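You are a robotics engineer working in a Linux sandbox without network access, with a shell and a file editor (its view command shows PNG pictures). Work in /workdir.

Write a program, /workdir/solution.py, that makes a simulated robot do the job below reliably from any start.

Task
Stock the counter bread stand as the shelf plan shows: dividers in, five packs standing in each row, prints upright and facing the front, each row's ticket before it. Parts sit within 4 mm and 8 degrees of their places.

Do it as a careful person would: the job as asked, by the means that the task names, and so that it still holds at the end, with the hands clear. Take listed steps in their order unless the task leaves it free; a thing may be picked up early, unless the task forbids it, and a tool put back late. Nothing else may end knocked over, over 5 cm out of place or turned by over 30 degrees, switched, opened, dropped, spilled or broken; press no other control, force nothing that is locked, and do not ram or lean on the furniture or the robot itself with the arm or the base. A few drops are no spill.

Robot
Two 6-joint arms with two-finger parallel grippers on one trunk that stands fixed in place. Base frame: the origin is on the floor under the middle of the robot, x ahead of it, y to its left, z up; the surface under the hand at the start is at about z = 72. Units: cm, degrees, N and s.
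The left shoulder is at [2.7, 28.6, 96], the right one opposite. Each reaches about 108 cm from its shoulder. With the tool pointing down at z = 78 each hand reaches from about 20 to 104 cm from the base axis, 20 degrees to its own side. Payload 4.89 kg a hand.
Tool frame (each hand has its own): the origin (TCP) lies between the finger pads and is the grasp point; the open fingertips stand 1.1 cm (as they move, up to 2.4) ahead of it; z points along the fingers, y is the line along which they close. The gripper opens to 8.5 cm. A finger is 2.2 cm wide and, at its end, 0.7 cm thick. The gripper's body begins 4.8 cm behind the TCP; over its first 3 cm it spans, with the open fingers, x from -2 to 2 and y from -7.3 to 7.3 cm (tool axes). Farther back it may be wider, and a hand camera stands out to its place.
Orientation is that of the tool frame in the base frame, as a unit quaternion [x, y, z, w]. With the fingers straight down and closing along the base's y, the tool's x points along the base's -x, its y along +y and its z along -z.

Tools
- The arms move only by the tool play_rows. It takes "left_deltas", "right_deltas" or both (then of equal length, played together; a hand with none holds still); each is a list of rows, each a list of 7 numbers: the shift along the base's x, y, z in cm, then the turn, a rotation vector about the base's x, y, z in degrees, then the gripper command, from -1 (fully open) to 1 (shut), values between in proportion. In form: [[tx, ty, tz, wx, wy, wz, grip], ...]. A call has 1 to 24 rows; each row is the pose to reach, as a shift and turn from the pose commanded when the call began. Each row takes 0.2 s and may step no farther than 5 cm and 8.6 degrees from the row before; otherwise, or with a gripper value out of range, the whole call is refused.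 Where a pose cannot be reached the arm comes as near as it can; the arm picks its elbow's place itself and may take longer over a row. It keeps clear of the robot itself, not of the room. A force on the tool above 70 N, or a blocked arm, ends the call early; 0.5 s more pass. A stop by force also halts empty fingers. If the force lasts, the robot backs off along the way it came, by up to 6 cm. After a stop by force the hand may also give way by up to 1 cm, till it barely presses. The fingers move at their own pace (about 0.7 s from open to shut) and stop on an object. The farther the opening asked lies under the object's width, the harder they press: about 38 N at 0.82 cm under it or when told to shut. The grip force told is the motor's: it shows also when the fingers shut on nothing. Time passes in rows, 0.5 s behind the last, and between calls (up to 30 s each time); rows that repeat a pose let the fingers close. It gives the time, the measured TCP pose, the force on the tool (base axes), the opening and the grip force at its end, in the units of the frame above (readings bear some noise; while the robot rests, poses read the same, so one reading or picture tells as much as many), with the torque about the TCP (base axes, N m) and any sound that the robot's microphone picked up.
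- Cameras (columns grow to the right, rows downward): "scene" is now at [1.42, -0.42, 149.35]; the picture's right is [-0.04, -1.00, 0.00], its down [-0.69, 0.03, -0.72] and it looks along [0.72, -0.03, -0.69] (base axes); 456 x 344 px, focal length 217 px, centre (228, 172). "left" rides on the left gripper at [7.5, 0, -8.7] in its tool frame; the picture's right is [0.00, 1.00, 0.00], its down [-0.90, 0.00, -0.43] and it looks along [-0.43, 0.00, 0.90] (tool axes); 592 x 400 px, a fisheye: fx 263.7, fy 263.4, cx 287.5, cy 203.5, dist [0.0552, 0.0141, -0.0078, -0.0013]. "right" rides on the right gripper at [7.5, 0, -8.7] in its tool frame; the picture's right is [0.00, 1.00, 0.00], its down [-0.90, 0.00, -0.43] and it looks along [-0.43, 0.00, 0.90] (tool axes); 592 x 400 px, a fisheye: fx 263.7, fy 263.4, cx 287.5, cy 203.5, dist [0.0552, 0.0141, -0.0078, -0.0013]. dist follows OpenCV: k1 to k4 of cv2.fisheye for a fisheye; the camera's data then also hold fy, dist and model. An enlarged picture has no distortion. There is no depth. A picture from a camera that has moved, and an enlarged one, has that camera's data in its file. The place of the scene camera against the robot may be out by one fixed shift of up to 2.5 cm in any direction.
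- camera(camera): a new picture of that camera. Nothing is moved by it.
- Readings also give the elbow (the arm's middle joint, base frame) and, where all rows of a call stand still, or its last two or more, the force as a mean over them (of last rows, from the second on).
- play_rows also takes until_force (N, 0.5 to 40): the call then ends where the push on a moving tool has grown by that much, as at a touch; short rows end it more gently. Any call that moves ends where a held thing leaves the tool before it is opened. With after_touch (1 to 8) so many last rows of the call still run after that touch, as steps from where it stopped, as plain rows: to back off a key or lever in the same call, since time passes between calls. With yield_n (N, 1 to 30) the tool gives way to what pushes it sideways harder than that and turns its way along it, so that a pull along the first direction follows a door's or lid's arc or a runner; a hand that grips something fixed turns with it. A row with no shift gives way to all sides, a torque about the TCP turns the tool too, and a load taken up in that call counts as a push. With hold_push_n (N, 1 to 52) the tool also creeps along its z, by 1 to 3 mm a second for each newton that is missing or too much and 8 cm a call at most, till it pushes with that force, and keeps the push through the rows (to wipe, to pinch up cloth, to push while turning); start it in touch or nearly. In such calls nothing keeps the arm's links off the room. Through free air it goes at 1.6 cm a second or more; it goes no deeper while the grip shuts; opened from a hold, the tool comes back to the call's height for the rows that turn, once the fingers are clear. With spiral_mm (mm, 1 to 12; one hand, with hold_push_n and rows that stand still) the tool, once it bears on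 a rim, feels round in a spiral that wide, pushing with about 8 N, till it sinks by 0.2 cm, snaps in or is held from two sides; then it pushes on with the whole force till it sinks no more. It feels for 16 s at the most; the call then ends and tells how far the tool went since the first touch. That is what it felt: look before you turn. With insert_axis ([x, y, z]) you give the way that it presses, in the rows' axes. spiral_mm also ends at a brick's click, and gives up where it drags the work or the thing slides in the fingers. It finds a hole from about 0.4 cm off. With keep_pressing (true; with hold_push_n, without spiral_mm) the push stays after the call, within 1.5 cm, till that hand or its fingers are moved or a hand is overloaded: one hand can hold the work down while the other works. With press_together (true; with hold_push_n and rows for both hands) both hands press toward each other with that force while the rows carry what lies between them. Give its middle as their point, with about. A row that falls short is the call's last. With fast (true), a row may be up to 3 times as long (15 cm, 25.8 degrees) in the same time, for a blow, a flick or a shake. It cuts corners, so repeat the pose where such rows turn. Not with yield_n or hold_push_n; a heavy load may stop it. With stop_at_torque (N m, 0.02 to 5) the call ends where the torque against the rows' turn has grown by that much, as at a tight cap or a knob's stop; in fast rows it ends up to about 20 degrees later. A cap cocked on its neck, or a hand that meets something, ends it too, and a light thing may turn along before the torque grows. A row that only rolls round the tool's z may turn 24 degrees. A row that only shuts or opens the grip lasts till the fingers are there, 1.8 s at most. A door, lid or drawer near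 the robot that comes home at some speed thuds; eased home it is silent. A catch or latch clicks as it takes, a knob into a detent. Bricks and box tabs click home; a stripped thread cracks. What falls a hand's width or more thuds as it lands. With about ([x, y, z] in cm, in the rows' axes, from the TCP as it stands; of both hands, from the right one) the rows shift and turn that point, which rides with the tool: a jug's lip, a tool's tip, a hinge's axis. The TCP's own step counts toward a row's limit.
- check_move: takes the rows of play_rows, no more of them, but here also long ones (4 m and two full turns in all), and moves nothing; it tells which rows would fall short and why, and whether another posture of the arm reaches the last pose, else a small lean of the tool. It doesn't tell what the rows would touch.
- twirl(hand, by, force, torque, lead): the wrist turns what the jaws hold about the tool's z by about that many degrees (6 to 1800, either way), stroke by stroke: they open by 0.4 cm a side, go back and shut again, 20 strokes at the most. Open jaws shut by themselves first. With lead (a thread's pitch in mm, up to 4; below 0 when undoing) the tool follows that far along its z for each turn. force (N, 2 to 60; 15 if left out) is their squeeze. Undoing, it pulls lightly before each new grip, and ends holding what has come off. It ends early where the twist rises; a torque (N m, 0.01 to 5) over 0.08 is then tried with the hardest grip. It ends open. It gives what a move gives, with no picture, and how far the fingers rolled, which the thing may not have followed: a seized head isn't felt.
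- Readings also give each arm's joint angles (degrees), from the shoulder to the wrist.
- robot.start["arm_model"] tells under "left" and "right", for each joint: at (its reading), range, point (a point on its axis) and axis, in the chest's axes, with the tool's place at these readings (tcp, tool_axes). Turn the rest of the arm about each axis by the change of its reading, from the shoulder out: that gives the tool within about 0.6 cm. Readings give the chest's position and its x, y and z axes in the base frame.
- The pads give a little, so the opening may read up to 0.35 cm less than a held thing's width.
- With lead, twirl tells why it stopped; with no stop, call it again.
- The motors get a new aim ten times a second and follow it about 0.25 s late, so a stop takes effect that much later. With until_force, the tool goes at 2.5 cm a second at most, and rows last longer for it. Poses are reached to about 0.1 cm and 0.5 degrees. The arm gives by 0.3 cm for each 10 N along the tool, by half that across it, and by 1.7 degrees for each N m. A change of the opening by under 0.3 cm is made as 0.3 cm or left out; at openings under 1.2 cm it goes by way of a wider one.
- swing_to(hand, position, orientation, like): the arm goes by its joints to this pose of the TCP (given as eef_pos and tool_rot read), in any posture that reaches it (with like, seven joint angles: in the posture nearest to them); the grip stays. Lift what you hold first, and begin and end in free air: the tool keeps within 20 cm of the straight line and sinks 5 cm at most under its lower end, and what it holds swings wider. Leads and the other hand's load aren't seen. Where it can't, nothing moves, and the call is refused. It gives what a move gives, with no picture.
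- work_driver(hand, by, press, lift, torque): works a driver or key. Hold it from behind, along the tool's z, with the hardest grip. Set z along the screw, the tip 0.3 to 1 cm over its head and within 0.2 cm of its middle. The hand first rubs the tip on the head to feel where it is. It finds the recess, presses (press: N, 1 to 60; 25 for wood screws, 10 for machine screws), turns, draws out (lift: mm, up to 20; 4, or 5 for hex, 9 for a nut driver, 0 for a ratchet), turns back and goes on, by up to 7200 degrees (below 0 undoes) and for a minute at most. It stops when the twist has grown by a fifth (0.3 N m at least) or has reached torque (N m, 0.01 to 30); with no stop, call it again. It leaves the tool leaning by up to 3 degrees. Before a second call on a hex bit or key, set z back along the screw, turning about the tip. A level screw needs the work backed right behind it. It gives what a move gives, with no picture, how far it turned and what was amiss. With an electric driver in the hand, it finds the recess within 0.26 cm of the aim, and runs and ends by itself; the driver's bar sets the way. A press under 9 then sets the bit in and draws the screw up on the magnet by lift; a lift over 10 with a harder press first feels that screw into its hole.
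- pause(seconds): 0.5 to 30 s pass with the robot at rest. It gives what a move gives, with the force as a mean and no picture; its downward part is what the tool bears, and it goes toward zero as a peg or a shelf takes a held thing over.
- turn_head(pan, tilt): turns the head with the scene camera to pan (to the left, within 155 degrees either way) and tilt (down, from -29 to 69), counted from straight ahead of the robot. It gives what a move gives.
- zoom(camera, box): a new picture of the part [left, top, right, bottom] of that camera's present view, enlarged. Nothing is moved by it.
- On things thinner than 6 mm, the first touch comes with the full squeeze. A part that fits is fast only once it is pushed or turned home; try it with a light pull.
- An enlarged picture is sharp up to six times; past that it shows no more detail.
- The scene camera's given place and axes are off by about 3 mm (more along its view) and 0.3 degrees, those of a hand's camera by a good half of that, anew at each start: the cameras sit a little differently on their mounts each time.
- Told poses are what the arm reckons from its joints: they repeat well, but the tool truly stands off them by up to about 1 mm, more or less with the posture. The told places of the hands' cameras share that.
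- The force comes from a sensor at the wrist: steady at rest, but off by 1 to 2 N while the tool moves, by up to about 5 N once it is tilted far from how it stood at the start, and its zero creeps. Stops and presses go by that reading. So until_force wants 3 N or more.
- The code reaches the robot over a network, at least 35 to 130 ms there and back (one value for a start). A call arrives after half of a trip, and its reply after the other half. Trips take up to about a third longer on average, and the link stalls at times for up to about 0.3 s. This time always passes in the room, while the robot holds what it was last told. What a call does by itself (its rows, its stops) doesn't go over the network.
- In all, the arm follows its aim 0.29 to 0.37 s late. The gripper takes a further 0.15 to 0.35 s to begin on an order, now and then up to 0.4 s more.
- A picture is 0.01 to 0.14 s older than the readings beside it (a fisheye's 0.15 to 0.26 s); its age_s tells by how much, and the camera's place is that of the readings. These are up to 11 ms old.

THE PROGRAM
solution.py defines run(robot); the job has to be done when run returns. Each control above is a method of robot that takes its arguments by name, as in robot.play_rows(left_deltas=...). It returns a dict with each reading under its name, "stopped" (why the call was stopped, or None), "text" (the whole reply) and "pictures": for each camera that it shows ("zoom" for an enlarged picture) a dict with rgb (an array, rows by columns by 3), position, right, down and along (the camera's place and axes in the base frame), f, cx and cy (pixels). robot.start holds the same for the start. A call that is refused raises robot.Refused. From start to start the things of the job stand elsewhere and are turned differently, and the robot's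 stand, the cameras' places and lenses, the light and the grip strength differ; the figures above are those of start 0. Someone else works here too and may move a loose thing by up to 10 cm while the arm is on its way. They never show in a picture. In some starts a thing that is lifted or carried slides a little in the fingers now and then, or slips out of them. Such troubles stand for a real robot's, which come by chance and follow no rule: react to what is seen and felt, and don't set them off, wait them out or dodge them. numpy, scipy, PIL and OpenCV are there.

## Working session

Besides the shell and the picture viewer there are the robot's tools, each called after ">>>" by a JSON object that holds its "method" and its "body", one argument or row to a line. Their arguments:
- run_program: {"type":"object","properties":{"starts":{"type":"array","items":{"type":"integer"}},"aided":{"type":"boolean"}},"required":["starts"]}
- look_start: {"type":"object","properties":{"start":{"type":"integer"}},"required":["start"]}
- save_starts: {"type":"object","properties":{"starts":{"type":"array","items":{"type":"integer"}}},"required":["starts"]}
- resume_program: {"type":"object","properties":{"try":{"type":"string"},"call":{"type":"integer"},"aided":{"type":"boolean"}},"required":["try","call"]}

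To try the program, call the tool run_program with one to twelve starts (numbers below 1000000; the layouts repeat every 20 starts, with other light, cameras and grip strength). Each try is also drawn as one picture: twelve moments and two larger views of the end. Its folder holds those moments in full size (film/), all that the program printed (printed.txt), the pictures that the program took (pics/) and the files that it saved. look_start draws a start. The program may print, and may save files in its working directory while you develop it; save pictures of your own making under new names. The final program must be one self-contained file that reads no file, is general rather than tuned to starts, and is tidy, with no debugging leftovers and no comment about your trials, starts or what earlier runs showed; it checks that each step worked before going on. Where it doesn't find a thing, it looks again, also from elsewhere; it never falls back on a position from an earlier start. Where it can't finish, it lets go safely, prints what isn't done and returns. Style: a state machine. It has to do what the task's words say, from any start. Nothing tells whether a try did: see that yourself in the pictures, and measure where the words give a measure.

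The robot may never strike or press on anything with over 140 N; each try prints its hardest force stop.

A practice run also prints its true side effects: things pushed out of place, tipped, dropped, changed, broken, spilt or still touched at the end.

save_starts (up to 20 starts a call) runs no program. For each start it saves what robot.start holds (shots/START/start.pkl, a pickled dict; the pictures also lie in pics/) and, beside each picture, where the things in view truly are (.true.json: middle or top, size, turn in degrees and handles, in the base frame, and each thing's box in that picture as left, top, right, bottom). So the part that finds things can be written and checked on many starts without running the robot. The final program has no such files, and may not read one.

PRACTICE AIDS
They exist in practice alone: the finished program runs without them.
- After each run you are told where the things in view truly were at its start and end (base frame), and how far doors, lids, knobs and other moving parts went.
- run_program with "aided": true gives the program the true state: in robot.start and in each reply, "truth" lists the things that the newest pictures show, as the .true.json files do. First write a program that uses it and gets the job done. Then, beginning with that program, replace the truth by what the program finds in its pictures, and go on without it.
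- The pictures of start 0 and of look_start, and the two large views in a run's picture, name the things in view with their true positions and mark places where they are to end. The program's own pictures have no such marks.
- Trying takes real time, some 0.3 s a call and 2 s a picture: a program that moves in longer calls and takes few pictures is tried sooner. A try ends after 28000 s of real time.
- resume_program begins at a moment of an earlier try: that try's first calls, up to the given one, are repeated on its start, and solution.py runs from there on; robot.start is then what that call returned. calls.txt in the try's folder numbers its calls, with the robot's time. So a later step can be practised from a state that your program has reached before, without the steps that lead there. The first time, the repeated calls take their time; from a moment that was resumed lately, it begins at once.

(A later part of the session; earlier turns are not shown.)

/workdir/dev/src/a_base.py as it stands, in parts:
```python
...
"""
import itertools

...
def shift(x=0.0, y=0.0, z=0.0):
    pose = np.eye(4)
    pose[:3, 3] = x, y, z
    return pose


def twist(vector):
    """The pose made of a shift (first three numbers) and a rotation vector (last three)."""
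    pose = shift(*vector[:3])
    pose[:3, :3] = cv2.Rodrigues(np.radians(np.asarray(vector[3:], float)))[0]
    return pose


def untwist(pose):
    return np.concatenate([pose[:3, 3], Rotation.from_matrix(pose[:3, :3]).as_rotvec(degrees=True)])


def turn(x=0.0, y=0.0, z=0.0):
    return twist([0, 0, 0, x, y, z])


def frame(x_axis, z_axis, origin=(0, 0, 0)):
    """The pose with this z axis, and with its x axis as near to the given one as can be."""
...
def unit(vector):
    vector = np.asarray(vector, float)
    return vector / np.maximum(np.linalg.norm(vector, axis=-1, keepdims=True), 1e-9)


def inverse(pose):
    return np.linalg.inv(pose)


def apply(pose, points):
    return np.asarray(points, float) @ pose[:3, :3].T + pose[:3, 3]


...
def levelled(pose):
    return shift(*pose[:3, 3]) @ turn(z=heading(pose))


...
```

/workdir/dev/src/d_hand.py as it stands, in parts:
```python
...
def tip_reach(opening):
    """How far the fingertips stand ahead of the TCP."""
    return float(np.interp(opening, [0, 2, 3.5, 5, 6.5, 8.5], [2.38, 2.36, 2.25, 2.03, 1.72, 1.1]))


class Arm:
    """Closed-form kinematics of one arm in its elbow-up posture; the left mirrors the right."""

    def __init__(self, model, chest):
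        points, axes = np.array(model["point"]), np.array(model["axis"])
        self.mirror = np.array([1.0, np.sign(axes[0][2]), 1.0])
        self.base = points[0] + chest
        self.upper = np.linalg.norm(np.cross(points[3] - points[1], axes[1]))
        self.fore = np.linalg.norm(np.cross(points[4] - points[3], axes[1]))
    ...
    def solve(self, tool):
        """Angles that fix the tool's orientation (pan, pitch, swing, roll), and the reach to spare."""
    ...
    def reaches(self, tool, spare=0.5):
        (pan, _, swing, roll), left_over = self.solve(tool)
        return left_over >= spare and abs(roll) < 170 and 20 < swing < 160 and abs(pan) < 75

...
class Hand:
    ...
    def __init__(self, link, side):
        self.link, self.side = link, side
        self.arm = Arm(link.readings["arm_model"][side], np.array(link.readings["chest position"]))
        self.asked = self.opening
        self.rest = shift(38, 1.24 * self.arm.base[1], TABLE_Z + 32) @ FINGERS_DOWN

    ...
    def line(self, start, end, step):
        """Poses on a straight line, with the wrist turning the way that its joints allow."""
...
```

View /tmp/m.png

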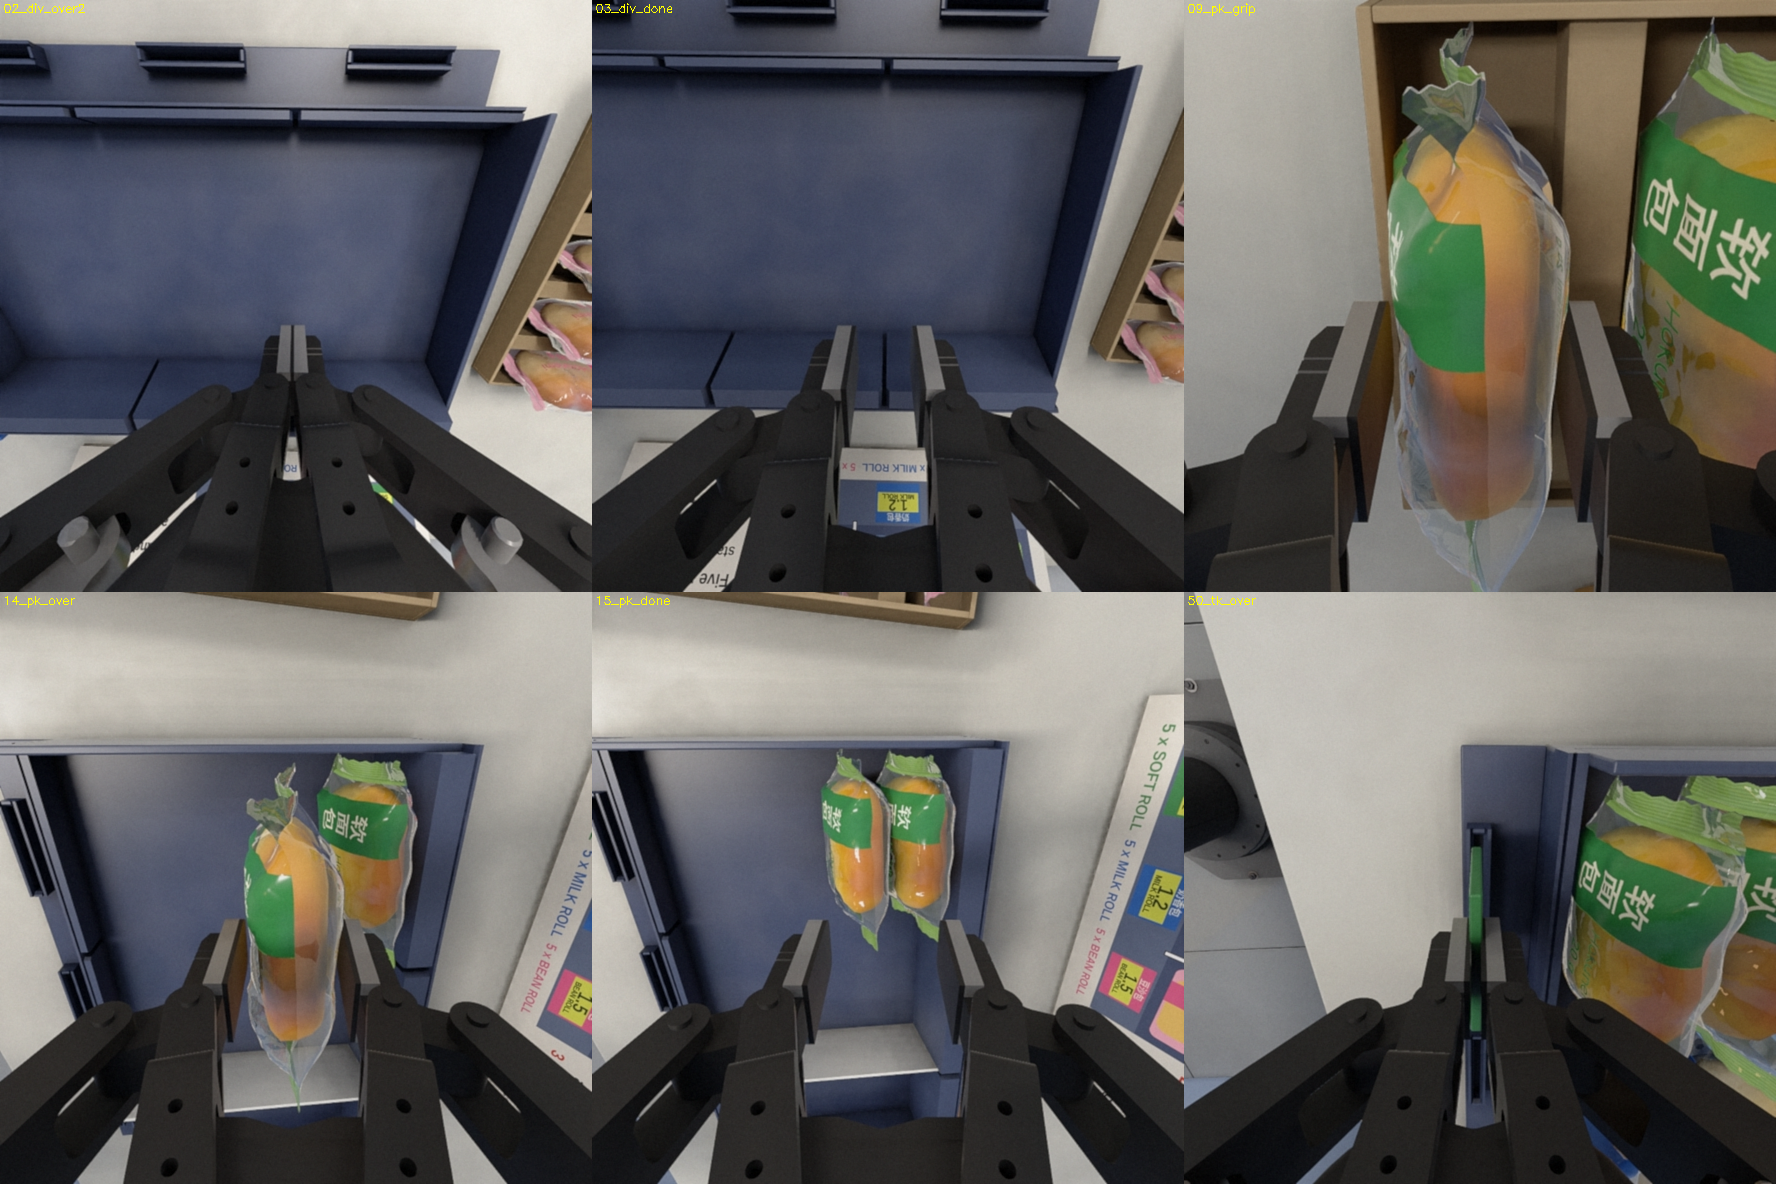

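```bash
cd /workdir/dev && cat > src/b_shapes.py <<'E'
# ---------------------------------------------------------------- what the things look like

# Ranges of hue, saturation and brightness, with the counter top as white.
PAINTS = {
    "green": ((112, 175), (0.38, 9), (0.10, 9)),
    "blue": ((200, 235), (0.69, 9), (0.24, 9)),
    "pink": ((305, 348), (0.44, 9), (0.18, 9)),
    "yellow": ((56, 85), (0.50, 9), (0.30, 9)),
    "wood": ((18, 48), (0.33, 0.85), (0.35, 9)),
    "slate": ((195, 265), (0.14, 0.80), (-9, 0.85)),
    "dark": ((-99, 999), (-9, 9), (-9, 0.68)),
    "white": ((-99, 999), (-9, 0.16), (0.55, 9)),
}


class Shape:
    """Flat faces in one paint, each with its corners counter-clockwise as seen from outside."""

    def __init__(self, paint, *face_lists):
        self.paint = paint
        self.faces = [np.array(face, float) for faces in face_lists for face in faces]
        self.middles = np.array([face.mean(0) for face in self.faces])
        self.normals = unit([np.cross(face, np.roll(face, -1, 0)).sum(0) for face in self.faces])
        self.starts = np.concatenate(self.faces)
        self.ends = np.concatenate([np.roll(face, -1, 0) for face in self.faces])
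        self.owners = np.repeat(np.arange(len(self.faces)), [len(face) for face in self.faces])
        edges = list(zip(map(tuple, self.starts.round(3)), map(tuple, self.ends.round(3))))
        owner_of = dict(zip(edges, self.owners))
        self.neighbours = np.array([owner_of.get((end, start), -1) for start, end in edges])

    def facing(self, eye):
        return np.sum(self.normals * (eye - self.middles), axis=1) > 0

    def contour(self, eye):
        """Starts and ends of the edges that have a visible face on one side only."""
        facing = np.append(self.facing(eye), False)
        chosen = facing[self.owners] & ~facing[self.neighbours]
        return self.starts[chosen], self.ends[chosen]


def prism(section, right, left):
    """The faces of a convex (x, z) section that is drawn out along y."""
    near, far = (np.array([(x, y, z) for x, z in section], float) for y in (right, left))
    middle = (near.mean(0) + far.mean(0)) / 2
    faces = [near, far] + [np.array([near[i - 1], near[i], far[i], far[i - 1]]) for i in range(len(near))]
    return [face if np.cross(face[1] - face[0], face[2] - face[1]) @ (face[0] - middle) > 0 else face[::-1]
            for face in faces]


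def cuboid(low, high):
    return prism([(low[0], low[2]), (high[0], low[2]), (high[0], high[2]), (low[0], high[2])], low[1], high[1])


STAND_BOXES = [
    ((-13.05, -18.75, 0), (-9.4, 18.75, 0.8)),
    ((-9.4, -18.75, 0), (13.05, 18.75, 2.4)),
    ((-9.4, -18.75, 0), (-8.68, 18.75, 4.6)),
    ((-8.62, 18.75, 0), (13.05, 19.1, 6.6)),
    ((-8.62, -19.1, 0), (13.05, -18.75, 6.6)),
    ((11.16, -18.75, 0), (13.05, 18.75, 8.05)),
]
STAND = Shape("slate", *(cuboid(*box) for box in STAND_BOXES))
PAD = [(-1.1, -2.65), (1.1, -2.65), (1.1, 0.9), (0.9, 1.1), (-0.9, 1.1), (-1.1, 0.9)]
OPEN_PADS = Shape("dark", prism(PAD, 4.26, 4.96), prism(PAD, -4.96, -4.26))


E
cat > src/c_vision.py <<'E'
# ---------------------------------------------------------------- finding shapes in pictures

class View:
    """An undistorted picture, its camera's pose, and the boxes (pose, low, high) that hide things in it."""

    def __init__(self, picture, white, correction, screens=()):
        self.pose = frame(picture["right"], picture["along"], picture["position"]) @ correction
        self.focal, self.centre = picture["f"], np.array([picture["cx"], picture["cy"]]) - 0.5
        self.colour = cv2.GaussianBlur((picture["rgb"] / white).astype(np.float32), (0, 0), 0.8)
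        self.size = np.array(self.colour.shape[1::-1])
        self.screens = list(screens)
        self.masks = {}

    @property
    def eye(self):
        return self.pose[:3, 3]

    def project(self, points):
        local = (np.asarray(points) - self.eye) @ self.pose[:3, :3]
        return self.focal * local[..., :2] / np.maximum(local[..., 2:], 1.0) + self.centre

    def onto(self, pixels, height):
        """Where the rays through the pixels meet a level plane."""
        rays = (np.asarray(pixels) - self.centre) / self.focal @ self.pose[:3, :2].T + self.pose[:3, 2]
        return self.eye + rays * (height - self.eye[2]) / np.minimum(rays[..., 2:], -1e-3)

    def shows(self, points, screens=()):
        pixels = self.project(points)
        shown = np.all((pixels > 3) & (pixels < self.size - 4), axis=1) & ((points - self.eye) @ self.pose[:3, 2] > 1)
        for pose, low, high in [*self.screens, *screens]:
            eye = apply(inverse(pose), self.eye)
            shares = (np.array([low, high]) - eye)[:, None] / (apply(inverse(pose), points) - eye + 1e-9)
            entry, leave = shares.min(0).max(1), shares.max(0).min(1)
            shown &= (entry > np.minimum(leave, 1)) | (leave < 0)
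        return shown

    def mask(self, paint):
        """How surely each pixel has the paint, from 0 to 1."""
        if paint not in self.masks:
            channels = cv2.split(cv2.cvtColor(self.colour, cv2.COLOR_RGB2HSV))
            if paint == "gleam":
                ridge = cv2.morphologyEx(channels[2], cv2.MORPH_TOPHAT, np.ones((13, 13), np.uint8))
                self.masks[paint] = self.mask("white") * np.clip(ridge / 0.08 - 0.5, 0, 1)
            else:
                self.masks[paint] = np.prod(
                    [np.clip(0.5 + np.minimum(channel - low, high - channel) / soft, 0, 1)
                     for channel, (low, high), soft in zip(channels, PAINTS[paint], (10, 0.1, 0.1))], axis=0)
        return self.masks[paint]

    def draw(self, shape, pose):
        canvas = np.zeros(self.colour.shape[:2], np.uint8)
        for index in np.flatnonzero(shape.facing(apply(inverse(pose), self.eye))):
            corners = np.round(16 * self.project(apply(pose, shape.faces[index]))).astype(np.int32)
            cv2.fillConvexPoly(canvas, corners, 1, shift=4)
        return canvas


def white_point(picture):
    pixels = cv2.GaussianBlur(picture["rgb"], (0, 0), 2).reshape(-1, 3)
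    low, high = np.percentile(pixels.min(1), [75, 95])
    return np.median(pixels[(pixels.min(1) >= low) & (pixels.min(1) <= high)], axis=0)


def sample(image, pixels):
    return cv2.remap(image, pixels.astype(np.float32), None, cv2.INTER_LINEAR, borderMode=cv2.BORDER_REPLICATE)


class Outline:
    """Points on a shape's visible outline, each paired with the nearest edge of its paint in a view."""

    def __init__(self, shape, pose, view, reach, screens=()):
        starts, ends = shape.contour(apply(inverse(pose), view.eye))
        runs = view.project(apply(pose, ends)) - view.project(apply(pose, starts))
        counts = np.clip(np.round(np.linalg.norm(runs, axis=1) / 4), 1, 60).astype(int)
        edge = np.repeat(np.arange(len(counts)), counts)
        shares = (np.arange(len(edge)) - (np.cumsum(counts) - counts)[edge] + 0.5) / counts[edge]
        points = starts[edge] + shares[:, None] * (ends - starts)[edge]
        normals = unit(runs[edge, ::-1] * [-1, 1])
        pixels = view.project(apply(pose, points))
        beside = np.clip(np.round(pixels + 2.2 * normals), 0, view.size - 1).astype(int)
        kept = view.shows(apply(pose, points), screens) & (view.draw(shape, pose)[beside[:, 1], beside[:, 0]] == 0)
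        self.view, self.count = view, int(kept.sum())
        points, pixels, normals = points[kept], pixels[kept], normals[kept]
        offsets = self.edge_offsets(shape.paint, pixels, normals, reach) if self.count else np.zeros(0)
        found = np.isfinite(offsets)
        self.points, self.normals = points[found], normals[found]
        self.edges = pixels[found] + offsets[found, None] * self.normals

    def edge_offsets(self, paint, pixels, normals, reach):
        """How far out the paint ends at each pixel, or NaN."""
        steps = np.arange(-reach - 2, reach + 3)
        lines = pixels[:, None] + steps[:, None] * normals[:, None]
        colour, painted = sample(self.view.colour, lines), sample(self.view.mask(paint), lines)
        contrast = np.linalg.norm(colour[:, 2:] - colour[:, :-2], axis=2)
        drop = painted[:, :-4] - painted[:, 4:]
        before, peak, after = contrast[:, :-2], contrast[:, 1:-1], contrast[:, 2:]
        merit = np.where((drop > 0.4) & (peak >= before) & (peak > after) & (peak > 0.03),
                         drop * np.sqrt(peak) / (1 + (steps[2:-2] / reach) ** 2), 0)
        best = np.arange(len(merit)), merit.argmax(1)
        between = 0.5 * (before - after)[best] / np.minimum((before - 2 * peak + after)[best], -1e-6)
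        return np.where(merit[best] > 0, steps[2:-2][best[1]] + between, np.nan)

    def misses(self, pose):
        return np.sum((self.view.project(apply(pose, self.points)) - self.edges) * self.normals, axis=1)


Fit = collections.namedtuple("Fit", "pose share")


def fit(shape, views, guess, spread, screens=(), reaches=(12, 8, 5, 3), start=None):
    """Lays a shape's outline on the edges in the views, and tells what share of it was found.

    spread says how far the guess may be off along and about its levelled axes."""
    pivot = levelled(guess)
    rest, spread = inverse(pivot) @ guess, np.maximum(spread, 1e-3)
    offset = np.zeros(6) if start is None else untwist(inverse(pivot) @ start @ inverse(rest))

    def misses(vector):
        return np.concatenate([outline.misses(pivot @ twist(vector) @ rest) for outline in outlines])

    for reach in reaches:
        outlines = [Outline(shape, pivot @ twist(offset) @ rest, view, reach, screens) for view in views]
        for _ in range(3):
            miss = misses(offset)
            slopes = np.column_stack([(misses(offset + 0.01 * axis) - miss) / 0.01 for axis in np.eye(6)])
            weighted = slopes.T / ((reach / 3) ** 2 + miss ** 2) / 4
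            offset -= np.linalg.solve(weighted @ slopes + np.diag(spread ** -2), weighted @ miss + offset / spread ** 2)
    found = np.sum(1 / (1 + (1.5 * misses(offset) / reaches[-1]) ** 4))
    return Fit(pivot @ twist(offset) @ rest, found / (sum(outline.count for outline in outlines) + 3))


def slide(shape, view, guess, radius):
    """Shifts a guess sideways, by up to the radius, to where the shape best covers its paint."""
    drawn = view.draw(shape, guess)
    if not drawn.any():
        return Fit(guess, 0.0)
    rim = cv2.dilate(drawn, np.ones((9, 9), np.uint8)) - drawn
    left, top, width, height = cv2.boundingRect(drawn + rim)
    stencil = (drawn / drawn.sum() - 0.7 * rim / max(rim.sum(), 1))[top:top + height, left:left + width]
    middle = apply(guess, shape.middles.mean(0))
    reach = int(radius * view.focal / np.linalg.norm(middle - view.eye)) + 1
    area = np.pad(view.mask(shape.paint), reach)[top:top + height + 2 * reach, left:left + width + 2 * reach]
    cover = cv2.matchTemplate(area, stencil.astype(np.float32), cv2.TM_CCORR)
    _, best, _, where = cv2.minMaxLoc(cover)
    moved = view.onto(view.project(middle) + where - reach, middle[2])
    return Fit(shift(*(moved - middle)) @ guess, best)


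E
sed -i 's/^import itertools/import collections\nimport itertools/' src/a_base.py
cat > h.py <<'E'
# dev harness
import pickle,glob,time,sys,os
for _f in sorted(glob.glob('/workdir/dev/src/*.py')): exec(compile(open(_f).read(),_f,'exec'))
np.set_printoptions(suppress=True,linewidth=220,precision=2)
ST=(1,3,4,8,10,11)
def load(s): return pickle.load(open(f'/workdir/runs/009_start{s}/log.pkl','rb'))
def truth(p,name):
    o=[]
    for t in p['truth']:
        if name in t['name']:
            P=shift(*t['centre'])@turn(z=t['yaw']+90)
            if 'stand' in t['name']: P[2,3]=72
            if 'pack' in t['name']: P=P@turn(y=90-t['tilt'])
            o.append(P)
    return o
def overlay(view,items,scale=1,screens=(),reach=3):
    im=np.clip(view.colour*200,0,255).astype(np.uint8)[:,:,::-1].copy()
    im=cv2.resize(im,None,fx=scale,fy=scale,interpolation=cv2.INTER_CUBIC)
    Q=lambda q:tuple(np.round(16*((q+.5)*scale-.5)).astype(int).tolist())
    for shape,pose in items:
        a,b=shape.contour(apply(inverse(pose),view.eye))
        for u,v in zip(view.project(apply(pose,a)),view.project(apply(pose,b))): cv2.line(im,Q(u),Q(v),(0,0,255),1,cv2.LINE_AA,4)
        for e in Outline(shape,pose,view,reach,screens).edges: cv2.circle(im,Q(e),14,(0,255,255),-1,cv2.LINE_AA,4)
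    return im
def mont(ims,cols,out='/tmp/m.png'):
    h=max(i.shape[0] for i in ims);w=max(i.shape[1] for i in ims);rows=(len(ims)+cols-1)//cols
    M=np.zeros((rows*h,cols*w,3),np.uint8)
    for k,i in enumerate(ims):
        if i.ndim==2: i=np.dstack([np.clip(i*255,0,255).astype(np.uint8)]*3)
        M[k//cols*h:k//cols*h+i.shape[0],k%cols*w:k%cols*w+i.shape[1]]=i
    cv2.imwrite(out,M)
def err(P,T): return untwist(inverse(levelled(T))@P@inverse(T)@levelled(T))
E
python - <<'E'
s=open('/workdir/dev/src/d_hand.py').read()
s=s.replace('''class Arm:''','''def gripper_boxes(tool, opening):
    """Boxes (pose, low, high) round the fingers, their links and the palm."""
    tip, half = tip_reach(opening), opening / 2
    finger = [((-1.2, half - 0.1, tip - 4.0), (1.2, half + 1.4, tip + 0.1)),
              ((-1.6, half + 0.1, tip - 6.0), (1.6, half + 3.3, tip - 3.9)),
              ((-2.0, min(half, 0.6 + half / 2), -8.5), (2.0, 6.8, tip - 5.3))]
    return ([(tool @ turn(z=angle), low, high) for angle in (0, 180) for low, high in finger]
            + [(tool, (-3.2, -4.0, -14.0), (3.2, 4.0, -6.0))])


class Arm:''',1)
open('/workdir/dev/src/d_hand.py','w').write(s)
E
cat > t1.py <<'E'
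exec(open('/workdir/dev/h.py').read())
ims=[]
for s in ST:
    L=load(s)
    for side,idx in (('left',(6,7,8)),('right',(12,13,14))):
        w=white_point(L[idx[1]]);T=truth(L[idx[0]],'stand')[0]
        for i in idx:
            p=L[i];tool,op=p['hands'][side]
            v=View(p,w,np.eye(4))
            t=time.time();f=fit(OPEN_PADS,[v],tool,[.2,.2,.2,.2,.2,.2],reaches=(16,8,5,3))
            corr=inverse(v.pose)@tool@inverse(f.pose)@v.pose
            v2=View(p,w,corr,gripper_boxes(tool,op))
            g=fit(STAND,[v2],T,[1,1,1,0,0,2]);v.screens=v2.screens;g0=fit(STAND,[v],T,[1,1,1,0,0,2])
            print(s,side,untwist(inverse(tool)@f.pose),round(f.share,2),'|',err(g.pose,T)[[0,1,2,5]],round(g.share,2),err(g0.pose,T)[[0,1,2,5]],round(time.time()-t,2))
            if s==8:
                im=overlay(v2,[(STAND,g.pose)]);v2.screens=[];im[330:430,130:460]=overlay(v2,[(OPEN_PADS,tool)])[330:430,130:460];ims.append(im)
mont(ims,3)
E
python t1.py
```

```text
1 left [ 0.13  0.07 -0.11 -0.06 -0.03  0.06] 0.4 | [ 0.03 -0.37  0.24  0.12] 0.75 [-0.1  -0.46  0.29  0.07] 0.12
1 left [ 0.1   0.07 -0.14  0.01 -0.01 -0.02] 0.44 | [-0.03 -0.06  0.23  0.27] 0.86 [-0.13  0.02  0.36  0.29] 0.07
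1 left [ 0.11  0.08 -0.12  0.03 -0.03 -0.03] 0.39 | [0.14 0.07 0.27 0.14] 0.85 [0.19 0.15 0.39 0.18] 0.07
1 right [-0.09 -0.03  0.05 -0.03  0.01  0.03] 0.26 | [ 0.01 -0.38 -0.05  0.  ] 0.8 [-0.   -0.46 -0.1  -0.02] 0.07
1 right [-0.06 -0.02  0.05 -0.01  0.    0.01] 0.4 | [ 0.17 -0.18  0.18 -0.04] 0.92 [ 0.23 -0.18  0.14 -0.05] 0.14
1 right [-0.05  0.01  0.02 -0.02 -0.02  0.03] 0.43 | [ 0.01 -0.11  0.08  0.34] 0.79 [ 0.01 -0.12  0.13  0.36] 0.08
3 left [-0.13  0.08  0.19 -0.01 -0.03  0.  ] 0.55 | [-0.05  0.16 -0.08  0.28] 0.88 [-0.17  0.05 -0.27  0.28] 0.08
3 left [-0.09  0.07  0.23 -0.02 -0.01  0.02] 0.44 | [ 0.    0.24 -0.06  0.23] 0.89 [-0.11  0.08 -0.18  0.2 ] 0.07
3 left [-0.07  0.03  0.22  0.02 -0.01 -0.04] 0.41 | [ 0.11  0.21 -0.05  0.18] 0.75 [ 0.19  0.26 -0.27  0.22] 0.07
3 right [-0.04  0.   -0.01 -0.04  0.01  0.01] 0.34 | [ 0.25  0.39 -0.12 -0.02] 0.76 [ 0.28  0.42 -0.12 -0.04] 0.07
3 right [ 0.01  0.02  0.09 -0.04  0.01  0.03] 0.39 | [-0.02  0.48 -0.12 -0.1 ] 0.86 [-0.08  0.24 -0.07 -0.11] 0.07
3 right [-0.04  0.01  0.02 -0.07 -0.02  0.04] 0.5 | [-0.08  0.22 -0.16 -0.07] 0.87 [-0.12  0.17 -0.17 -0.1 ] 0.07
4 left [-0.26  0.12  0.16 -0.02 -0.02 -0.  ] 0.47 | [-0.22  0.03 -0.11 -0.11] 0.75 [-0.53 -0.06 -0.27 -0.12] 0.08
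4 left [-0.16  0.12  0.18  0.03 -0.   -0.03] 0.4 | [-0.07 -0.01 -0.04 -0.13] 0.89 [-0.15  0.16 -0.23 -0.09] 0.07
4 left [-0.03  0.01  0.05 -0.06 -0.01  0.03] 0.29 | [ 0.31 -0.02 -0.13 -0.11] 0.81 [ 0.35  0.02 -0.18 -0.14] 0.08
4 right [-0.1  -0.16  0.06 -0.05 -0.01  0.04] 0.28 | [ 0.5   0.17 -0.1  -0.02] 0.81 [ 0.59  0.02 -0.16 -0.06] 0.08
4 right [-0.27 -0.04  0.17  0.   -0.   -0.02] 0.43 | [-0.08  0.08  0.14  0.4 ] 0.89 [ 0.    0.34 -0.03  0.42] 0.07
4 right [-0.29 -0.05  0.18 -0.01 -0.03 -0.  ] 0.48 | [-0.16  0.04  0.17  0.27] 0.73 [-0.46  0.12 -0.02  0.29] 0.07
8 left [-0.08 -0.26 -0.05  0.02 -0.02 -0.  ] 0.36 | [-0.07  0.02 -0.47 -0.15] 0.63 [ 0.21  0.1  -0.43 -0.15] 0.07
8 left [-0.11 -0.14  0.32  0.02 -0.01 -0.01] 0.35 | [ 0.29 -0.1   0.05 -0.2 ] 0.78 [ 0.39 -0.26 -0.27 -0.19] 0.08
8 left [-0.03 -0.01 -0.01 -0.01 -0.01  0.01] 0.28 | [-0.21 -0.32 -0.36  0.05] 0.82 [-0.22 -0.36 -0.35  0.05] 0.11
8 right [-0.05  0.09 -0.05 -0.02 -0.01 -0.01] 0.24 | [ 0.05 -0.14 -0.08  0.14] 0.84 [ 0.15 -0.2  -0.03  0.14] 0.09
8 right [ 0.01  0.14  0.02  0.06  0.   -0.04] 0.41 | [ 0.11 -0.16  0.2   0.1 ] 0.85 [ 0.1  -0.05  0.17  0.14] 0.09
8 right [ 0.    0.11  0.02 -0.   -0.03  0.  ] 0.41 | [ 0.07  0.17 -0.13  0.15] 0.74 [-0.04  0.19 -0.15  0.17] 0.06
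10 left [ 0.12  0.08 -0.05  0.02 -0.02  0.  ] 0.46 | [ 0.06 -0.04  0.03 -0.13] 0.76 [ 0.01 -0.13  0.06 -0.13] 0.07
10 left [ 0.14  0.08 -0.02  0.01 -0.01 -0.04] 0.43 | [ 0.24  0.01  0.21 -0.16] 0.85 [ 0.09  0.07  0.24 -0.11] 0.07
10 left [ 0.14  0.11 -0.04  0.04 -0.03 -0.04] 0.47 | [ 0.06 -0.03  0.09  0.03] 0.83 [0.14 0.09 0.13 0.08] 0.07
10 right [-0.13 -0.05  0.15 -0.03 -0.01  0.03] 0.23 | [ 0.18 -0.26 -0.12 -0.16] 0.8 [ 0.14 -0.45 -0.2  -0.1 ] 0.12
10 right [-0.26 -0.1   0.2   0.    0.   -0.01] 0.43 | [ 0.17  0.05  0.15 -0.24] 0.86 [ 0.44 -0.03 -0.05 -0.22] 0.07
10 right [-0.27 -0.13  0.17 -0.01 -0.01  0.03] 0.47 | [-0.07  0.05  0.01 -0.19] 0.76 [ 0.02  0.32 -0.17 -0.22] 0.06
11 left [ 0.02 -0.06  0.13  0.02 -0.03 -0.01] 0.46 | [ 0.15  0.08 -0.1  -0.47] 0.73 [ 0.22  0.09 -0.24 -0.46] 0.14
11 left [ 0.08 -0.06  0.19 -0.02  0.    0.01] 0.41 | [ 0.18  0.08  0.12 -0.32] 0.82 [ 0.1   0.03 -0.07 -0.33] 0.12
11 left [ 0.07 -0.08  0.16 -0.04 -0.02  0.02] 0.37 | [ 0.11  0.33 -0.12 -0.34] 0.8 [ 0.05  0.32 -0.28 -0.36] 0.12
11 right [-0.09  0.04  0.06 -0.03 -0.01  0.01] 0.27 | [-0.05 -0.3  -0.53 -0.5 ] 0.79 [-0.   -0.42 -0.59 -0.51] 0.06
11 right [-0.08 -0.01  0.37  0.01 -0.01 -0.01] 0.28 | [ 0.45 -0.05 -0.01 -0.62] 0.87 [ 0.53 -0.07 -0.38 -0.61] 0.06
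11 right [-0.19 -0.19  0.16  0.03 -0.01 -0.03] 0.31 | [-0.01  0.25 -0.4  -0.38] 0.75 [ 0.19  0.45 -0.57 -0.37] 0.07
```

View /tmp/m.png

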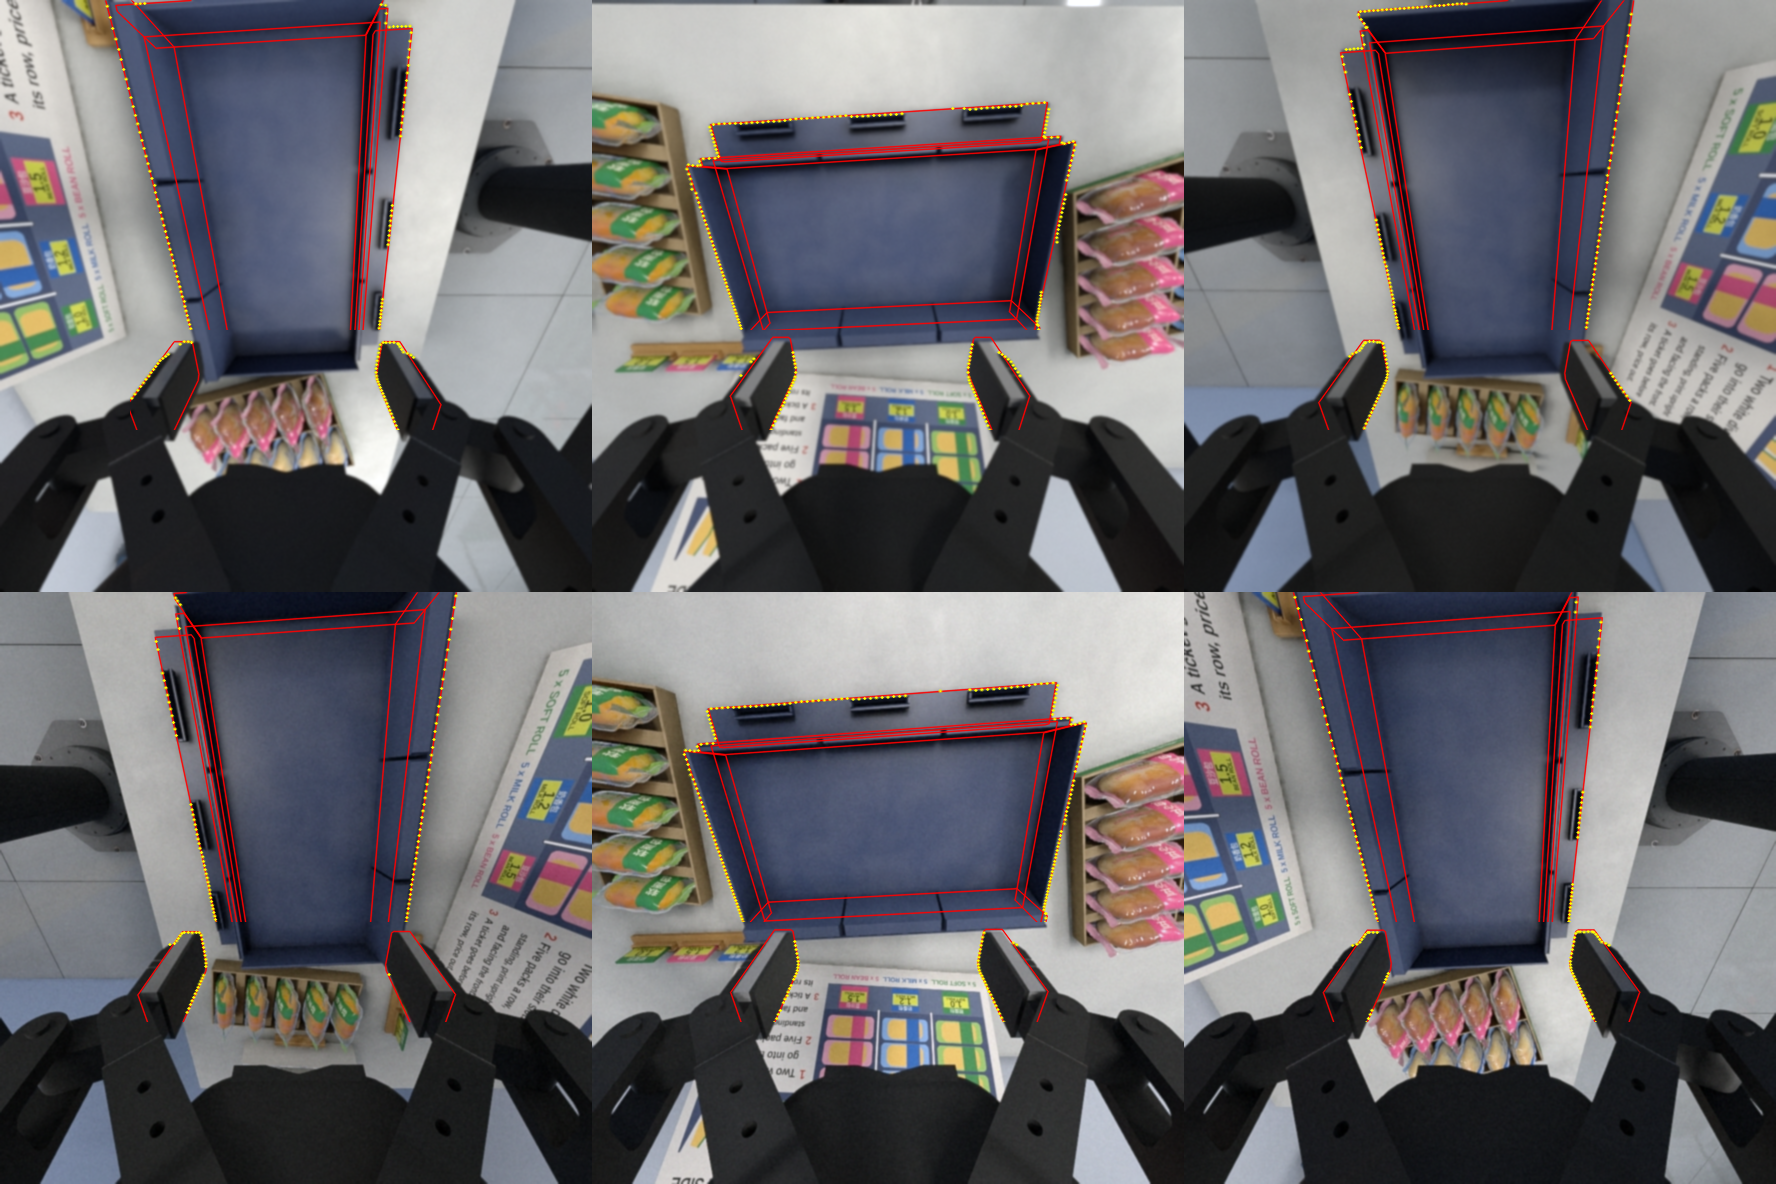

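```bash
cd /workdir/dev && python - <<'E'
s=open('src/b_shapes.py').read()
s=s.replace('''    "dark": ((-99, 999), (-9, 9), (-9, 0.68)),\n''','')
s=s.replace('''    def __init__(self, paint, *face_lists):
        self.paint = paint
''','''    def __init__(self, paint, *face_lists, edge_paint=None):
        self.paint, self.edge_paint = paint, edge_paint or paint
''')
s=s.replace('''for box in STAND_BOXES))''','''for box in STAND_BOXES), edge_paint="dark")''')
open('src/b_shapes.py','w').write(s)
s=open('src/c_vision.py').read()
s=s.replace('''            if paint == "gleam":''','''            if paint == "dark":
                self.masks[paint] = -1.3 * np.log(self.colour[..., 0] + 0.1)
            elif paint == "gleam":''')
s=s.replace("self.edge_offsets(shape.paint,","self.edge_offsets(shape.edge_paint,")
open('src/c_vision.py','w').write(s)
E
cat > t2.py <<'E'
exec(open('/workdir/dev/h.py').read())
from scipy.optimize import least_squares
ims=[]
for s in ST:
    L=load(s);T=truth(L[6],'stand')[0];O=[];P={}
    for k,(side,idx) in enumerate((('left',(6,7,8)),('right',(12,13,14)))):
        w=white_point(L[idx[1]])
        comp=dict(L[idx[0]]);comp['rgb']=np.max([L[i]['rgb'] for i in idx],0)
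        v=View(comp,w,np.eye(4));mount=twist(np.mean([untwist(inverse(L[i]['hands'][side][0])@View(L[i],w,np.eye(4)).pose) for i in idx],0));v.pose=mount
        v.screens=[(turn(z=a),(-3,4.85,-5),(3,9,0.85)) for a in (0,180)]+[(np.eye(4),(-3,-9,-2.6),(1.2,9,-2.3))]
        f=fit(OPEN_PADS,[v],np.eye(4),[.2,.2,.2,.2,.2,.2],reaches=(16,8,5,3))
        P[k]=(mount,f)
        if s in(8,3): ims.append(overlay(v,[(OPEN_PADS,f.pose)],2.5)[800:1150,300:1150])
        for i in idx:
            p=L[i];v=View(p,w,np.eye(4),gripper_boxes(*p['hands'][side]))
            g=fit(STAND,[v],T,[1,1,1,1,1,2]);O.append((k,v.pose,Outline(STAND,g.pose,v,3),g))
    def res(x):
        S=T@twist([x[0],x[1],0,0,0,x[2]]);r=[]
        for k,C,o,g in O: r.append(o.misses(C@inverse(twist(x[3+6*k:9+6*k]))@inverse(C)@S))
        return r
    x=least_squares(lambda x:np.concatenate(res(x)+[x[3:]/0.2*2]),np.zeros(15),loss='soft_l1').x
    print(s,'stand',x[:3],'rms',np.array([np.sqrt(np.mean(r**2)) for r in res(x)]),np.array([np.sqrt(np.mean(o.misses(g.pose)**2)) for k,C,o,g in O]))
    for k in (0,1):
        m,f=P[k];print('   bundle',untwist(m@inverse(twist(x[3+6*k:9+6*k]))@inverse(m)),'pads',untwist(f.pose),round(f.share,2))
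    S=T@twist([x[0],x[1],0,0,0,x[2]]);e=[]
    for k,C,o,g in O:
        m,f=P[k];o.view.pose=C@inverse(m)@inverse(f.pose)@m
        e.append(err(fit(STAND,[o.view],S,[1,1,.1,0,0,2]).pose,S)[[0,1,2,5]])
    print('   per view',*e)
mont(ims,2)
E
python t2.py
```

```text
1 stand [ 0.09 -0.23  0.17] rms [1.67 1.16 2.04 0.67 1.08 1.74] [0.99 1.   1.06 0.34 1.06 0.95]
   bundle [ 0.12  0.23 -0.34  0.13  0.21  0.  ] pads [ 0.1   0.08 -0.17  0.01 -0.01 -0.02] 0.8
   bundle [-0.01 -0.09 -0.05 -0.1  -0.28  0.12] pads [-0.09 -0.01  0.02 -0.   -0.01  0.01] 0.8
   per view [-0.12 -0.22  0.06 -0.05] [-0.12  0.04  0.06  0.17] [-0.04  0.   -0.04  0.04] [-0.09 -0.12 -0.05 -0.18] [ 0.05 -0.04  0.03 -0.12] [-0.12  0.03  0.02  0.1 ]
3 stand [0.03 0.21 0.09] rms [0.88 0.62 0.84 0.98 0.81 0.83] [0.67 0.45 0.67 0.55 0.58 0.7 ]
   bundle [-0.19  0.03  0.29 -0.11  0.01 -0.18] pads [-0.14  0.06  0.19  0.01 -0.   -0.02] 0.92
   bundle [-0.04  0.02  0.16 -0.08 -0.41  0.16] pads [-0.06  0.02  0.   -0.01 -0.01  0.  ] 0.74
   per view [-0.08 -0.08 -0.08  0.18] [-0.04 -0.01 -0.09  0.09] [ 0.01 -0.04 -0.09  0.13] [ 0.19  0.19 -0.11 -0.09] [-0.07  0.23 -0.17 -0.25] [-0.11 -0.02 -0.15 -0.18]
4 stand [-0.06  0.02  0.1 ] rms [0.93 1.8  1.13 1.77 1.46 1.15] [0.63 0.84 1.06 0.97 0.72 0.67]
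   bundle [-0.46  0.43  0.25  0.58  0.15  0.27] pads [-0.27  0.11  0.12 -0.   -0.   -0.  ] 0.92
   bundle [-0.4   0.2   0.1   0.4  -0.23 -0.03] pads [-0.34 -0.04  0.14 -0.01 -0.    0.01] 0.92
   per view [-0.2   0.01 -0.16 -0.21] [-0.03  0.15 -0.2  -0.27] [ 0.13 -0.08 -0.04 -0.23] [ 0.31  0.11 -0.03 -0.12] [-0.04 -0.03  0.07  0.3 ] [-0.13  0.15 -0.05  0.04]
8 stand [ 0.05 -0.15 -0.01] rms [0.93 0.91 1.14 1.74 0.81 0.82] [0.5  0.73 0.86 0.86 0.67 0.76]
   bundle [-0.3  -0.12  0.42  0.18  0.02  0.1 ] pads [-0.26 -0.15  0.28 -0.01  0.    0.03] 0.78
   bundle [ 0.03  0.37  0.04  0.61 -0.09 -0.15] pads [ 0.01  0.11  0.    0.01 -0.01 -0.01] 0.76
   per view [ 0.   -0.15 -0.11 -0.11] [ 0.09 -0.08 -0.12 -0.07] [-0.1  -0.27 -0.16  0.03] [-0.02  0.39  0.01  0.13] [ 0.04 -0.17 -0.02  0.23] [ 0.01  0.12 -0.09  0.16]
10 stand [ 0.1  -0.04 -0.17] rms [1.18 1.17 0.82 0.86 1.38 0.87] [0.72 0.88 0.64 0.81 1.42 0.8 ]
   bundle [ 0.04  0.05  0.06 -0.07 -0.09 -0.07] pads [ 0.12  0.08 -0.05  0.   -0.01 -0.01] 0.8
   bundle [-0.21 -0.    0.26 -0.05 -0.26  0.06] pads [-0.32 -0.1   0.14 -0.   -0.    0.01] 0.89
   per view [-0.02  0.02  0.    0.  ] [ 0.11 -0.07 -0.02  0.09] [-0.02  0.15 -0.03  0.04] [ 0.13  0.03 -0.19 -0.13] [-0.01  0.06 -0.07 -0.02] [-0.13  0.02 -0.04 -0.07]
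11 stand [ 0.14  0.22 -0.41] rms [1.56 1.11 0.96 0.94 0.85 1.54] [0.79 0.88 0.71 0.76 0.77 0.81]
   bundle [ 0.03 -0.11  0.35 -0.05  0.1  -0.05] pads [ 0.02 -0.07  0.15  0.01  0.   -0.  ] 0.93
   bundle [-0.37 -0.15  0.62 -0.08  0.02  0.13] pads [-0.33 -0.09  0.4  -0.01 -0.    0.01] 0.8
   per view [ 0.   -0.32 -0.06 -0.07] [-0.03  0.08 -0.16  0.01] [-0.03  0.27 -0.1   0.03] [-0.07  0.12 -0.12 -0.13] [ 0.06  0.01 -0.21 -0.24] [-0.04 -0.16 -0.13  0.01]
```

View /tmp/m.png

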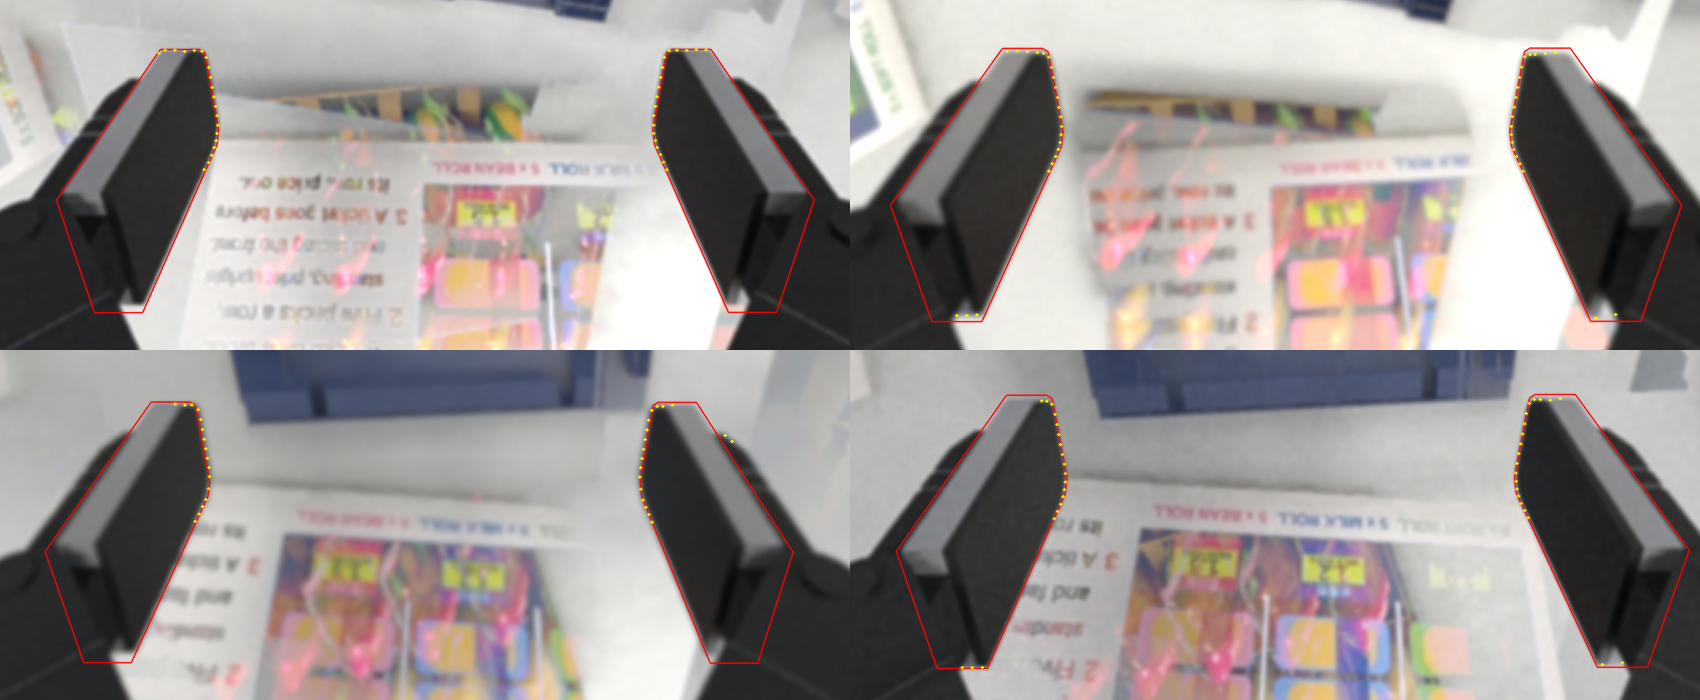

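```bash
cd /workdir/dev && cat > t3.py <<'E'
exec(open('/workdir/dev/h.py').read())
ims=[]
for s,i in ((1,6),(1,7),(1,8),(10,13),(4,12),(11,7)):
    L=load(s);T=truth(L[6],'stand')[0];p=L[i];w=white_point(p)
    v=View(p,w,np.eye(4),gripper_boxes(*p['hands'][p['cam']]))
    g=fit(STAND,[v],T,[1,1,1,1,1,2]);o=Outline(STAND,g.pose,v,5)
    im=overlay(v,[]);m=o.misses(g.pose)
    for e,n,r in zip(o.edges,o.normals,m): cv2.line(im,tuple(e.round().astype(int).tolist()),tuple((e-10*r*n).round().astype(int).tolist()),(0,0,255) if r<0 else (0,255,0))
    ims.append(im[:420]);print(err(g.pose,T))
mont(ims,3)
E
python t3.py
```

```text
[-0.04 -0.77  0.5   1.08 -0.63 -0.3 ]
[-0.13 -0.06  0.25 -0.27 -0.08  0.37]
[0.29 0.19 0.63 0.5  0.   0.1 ]
[ 0.42 -0.03 -0.26  0.07 -0.69 -0.19]
[ 0.58  0.07 -0.18 -0.27 -0.45 -0.07]
[ 0.1   0.09 -0.42 -0.08 -0.75 -0.34]
```

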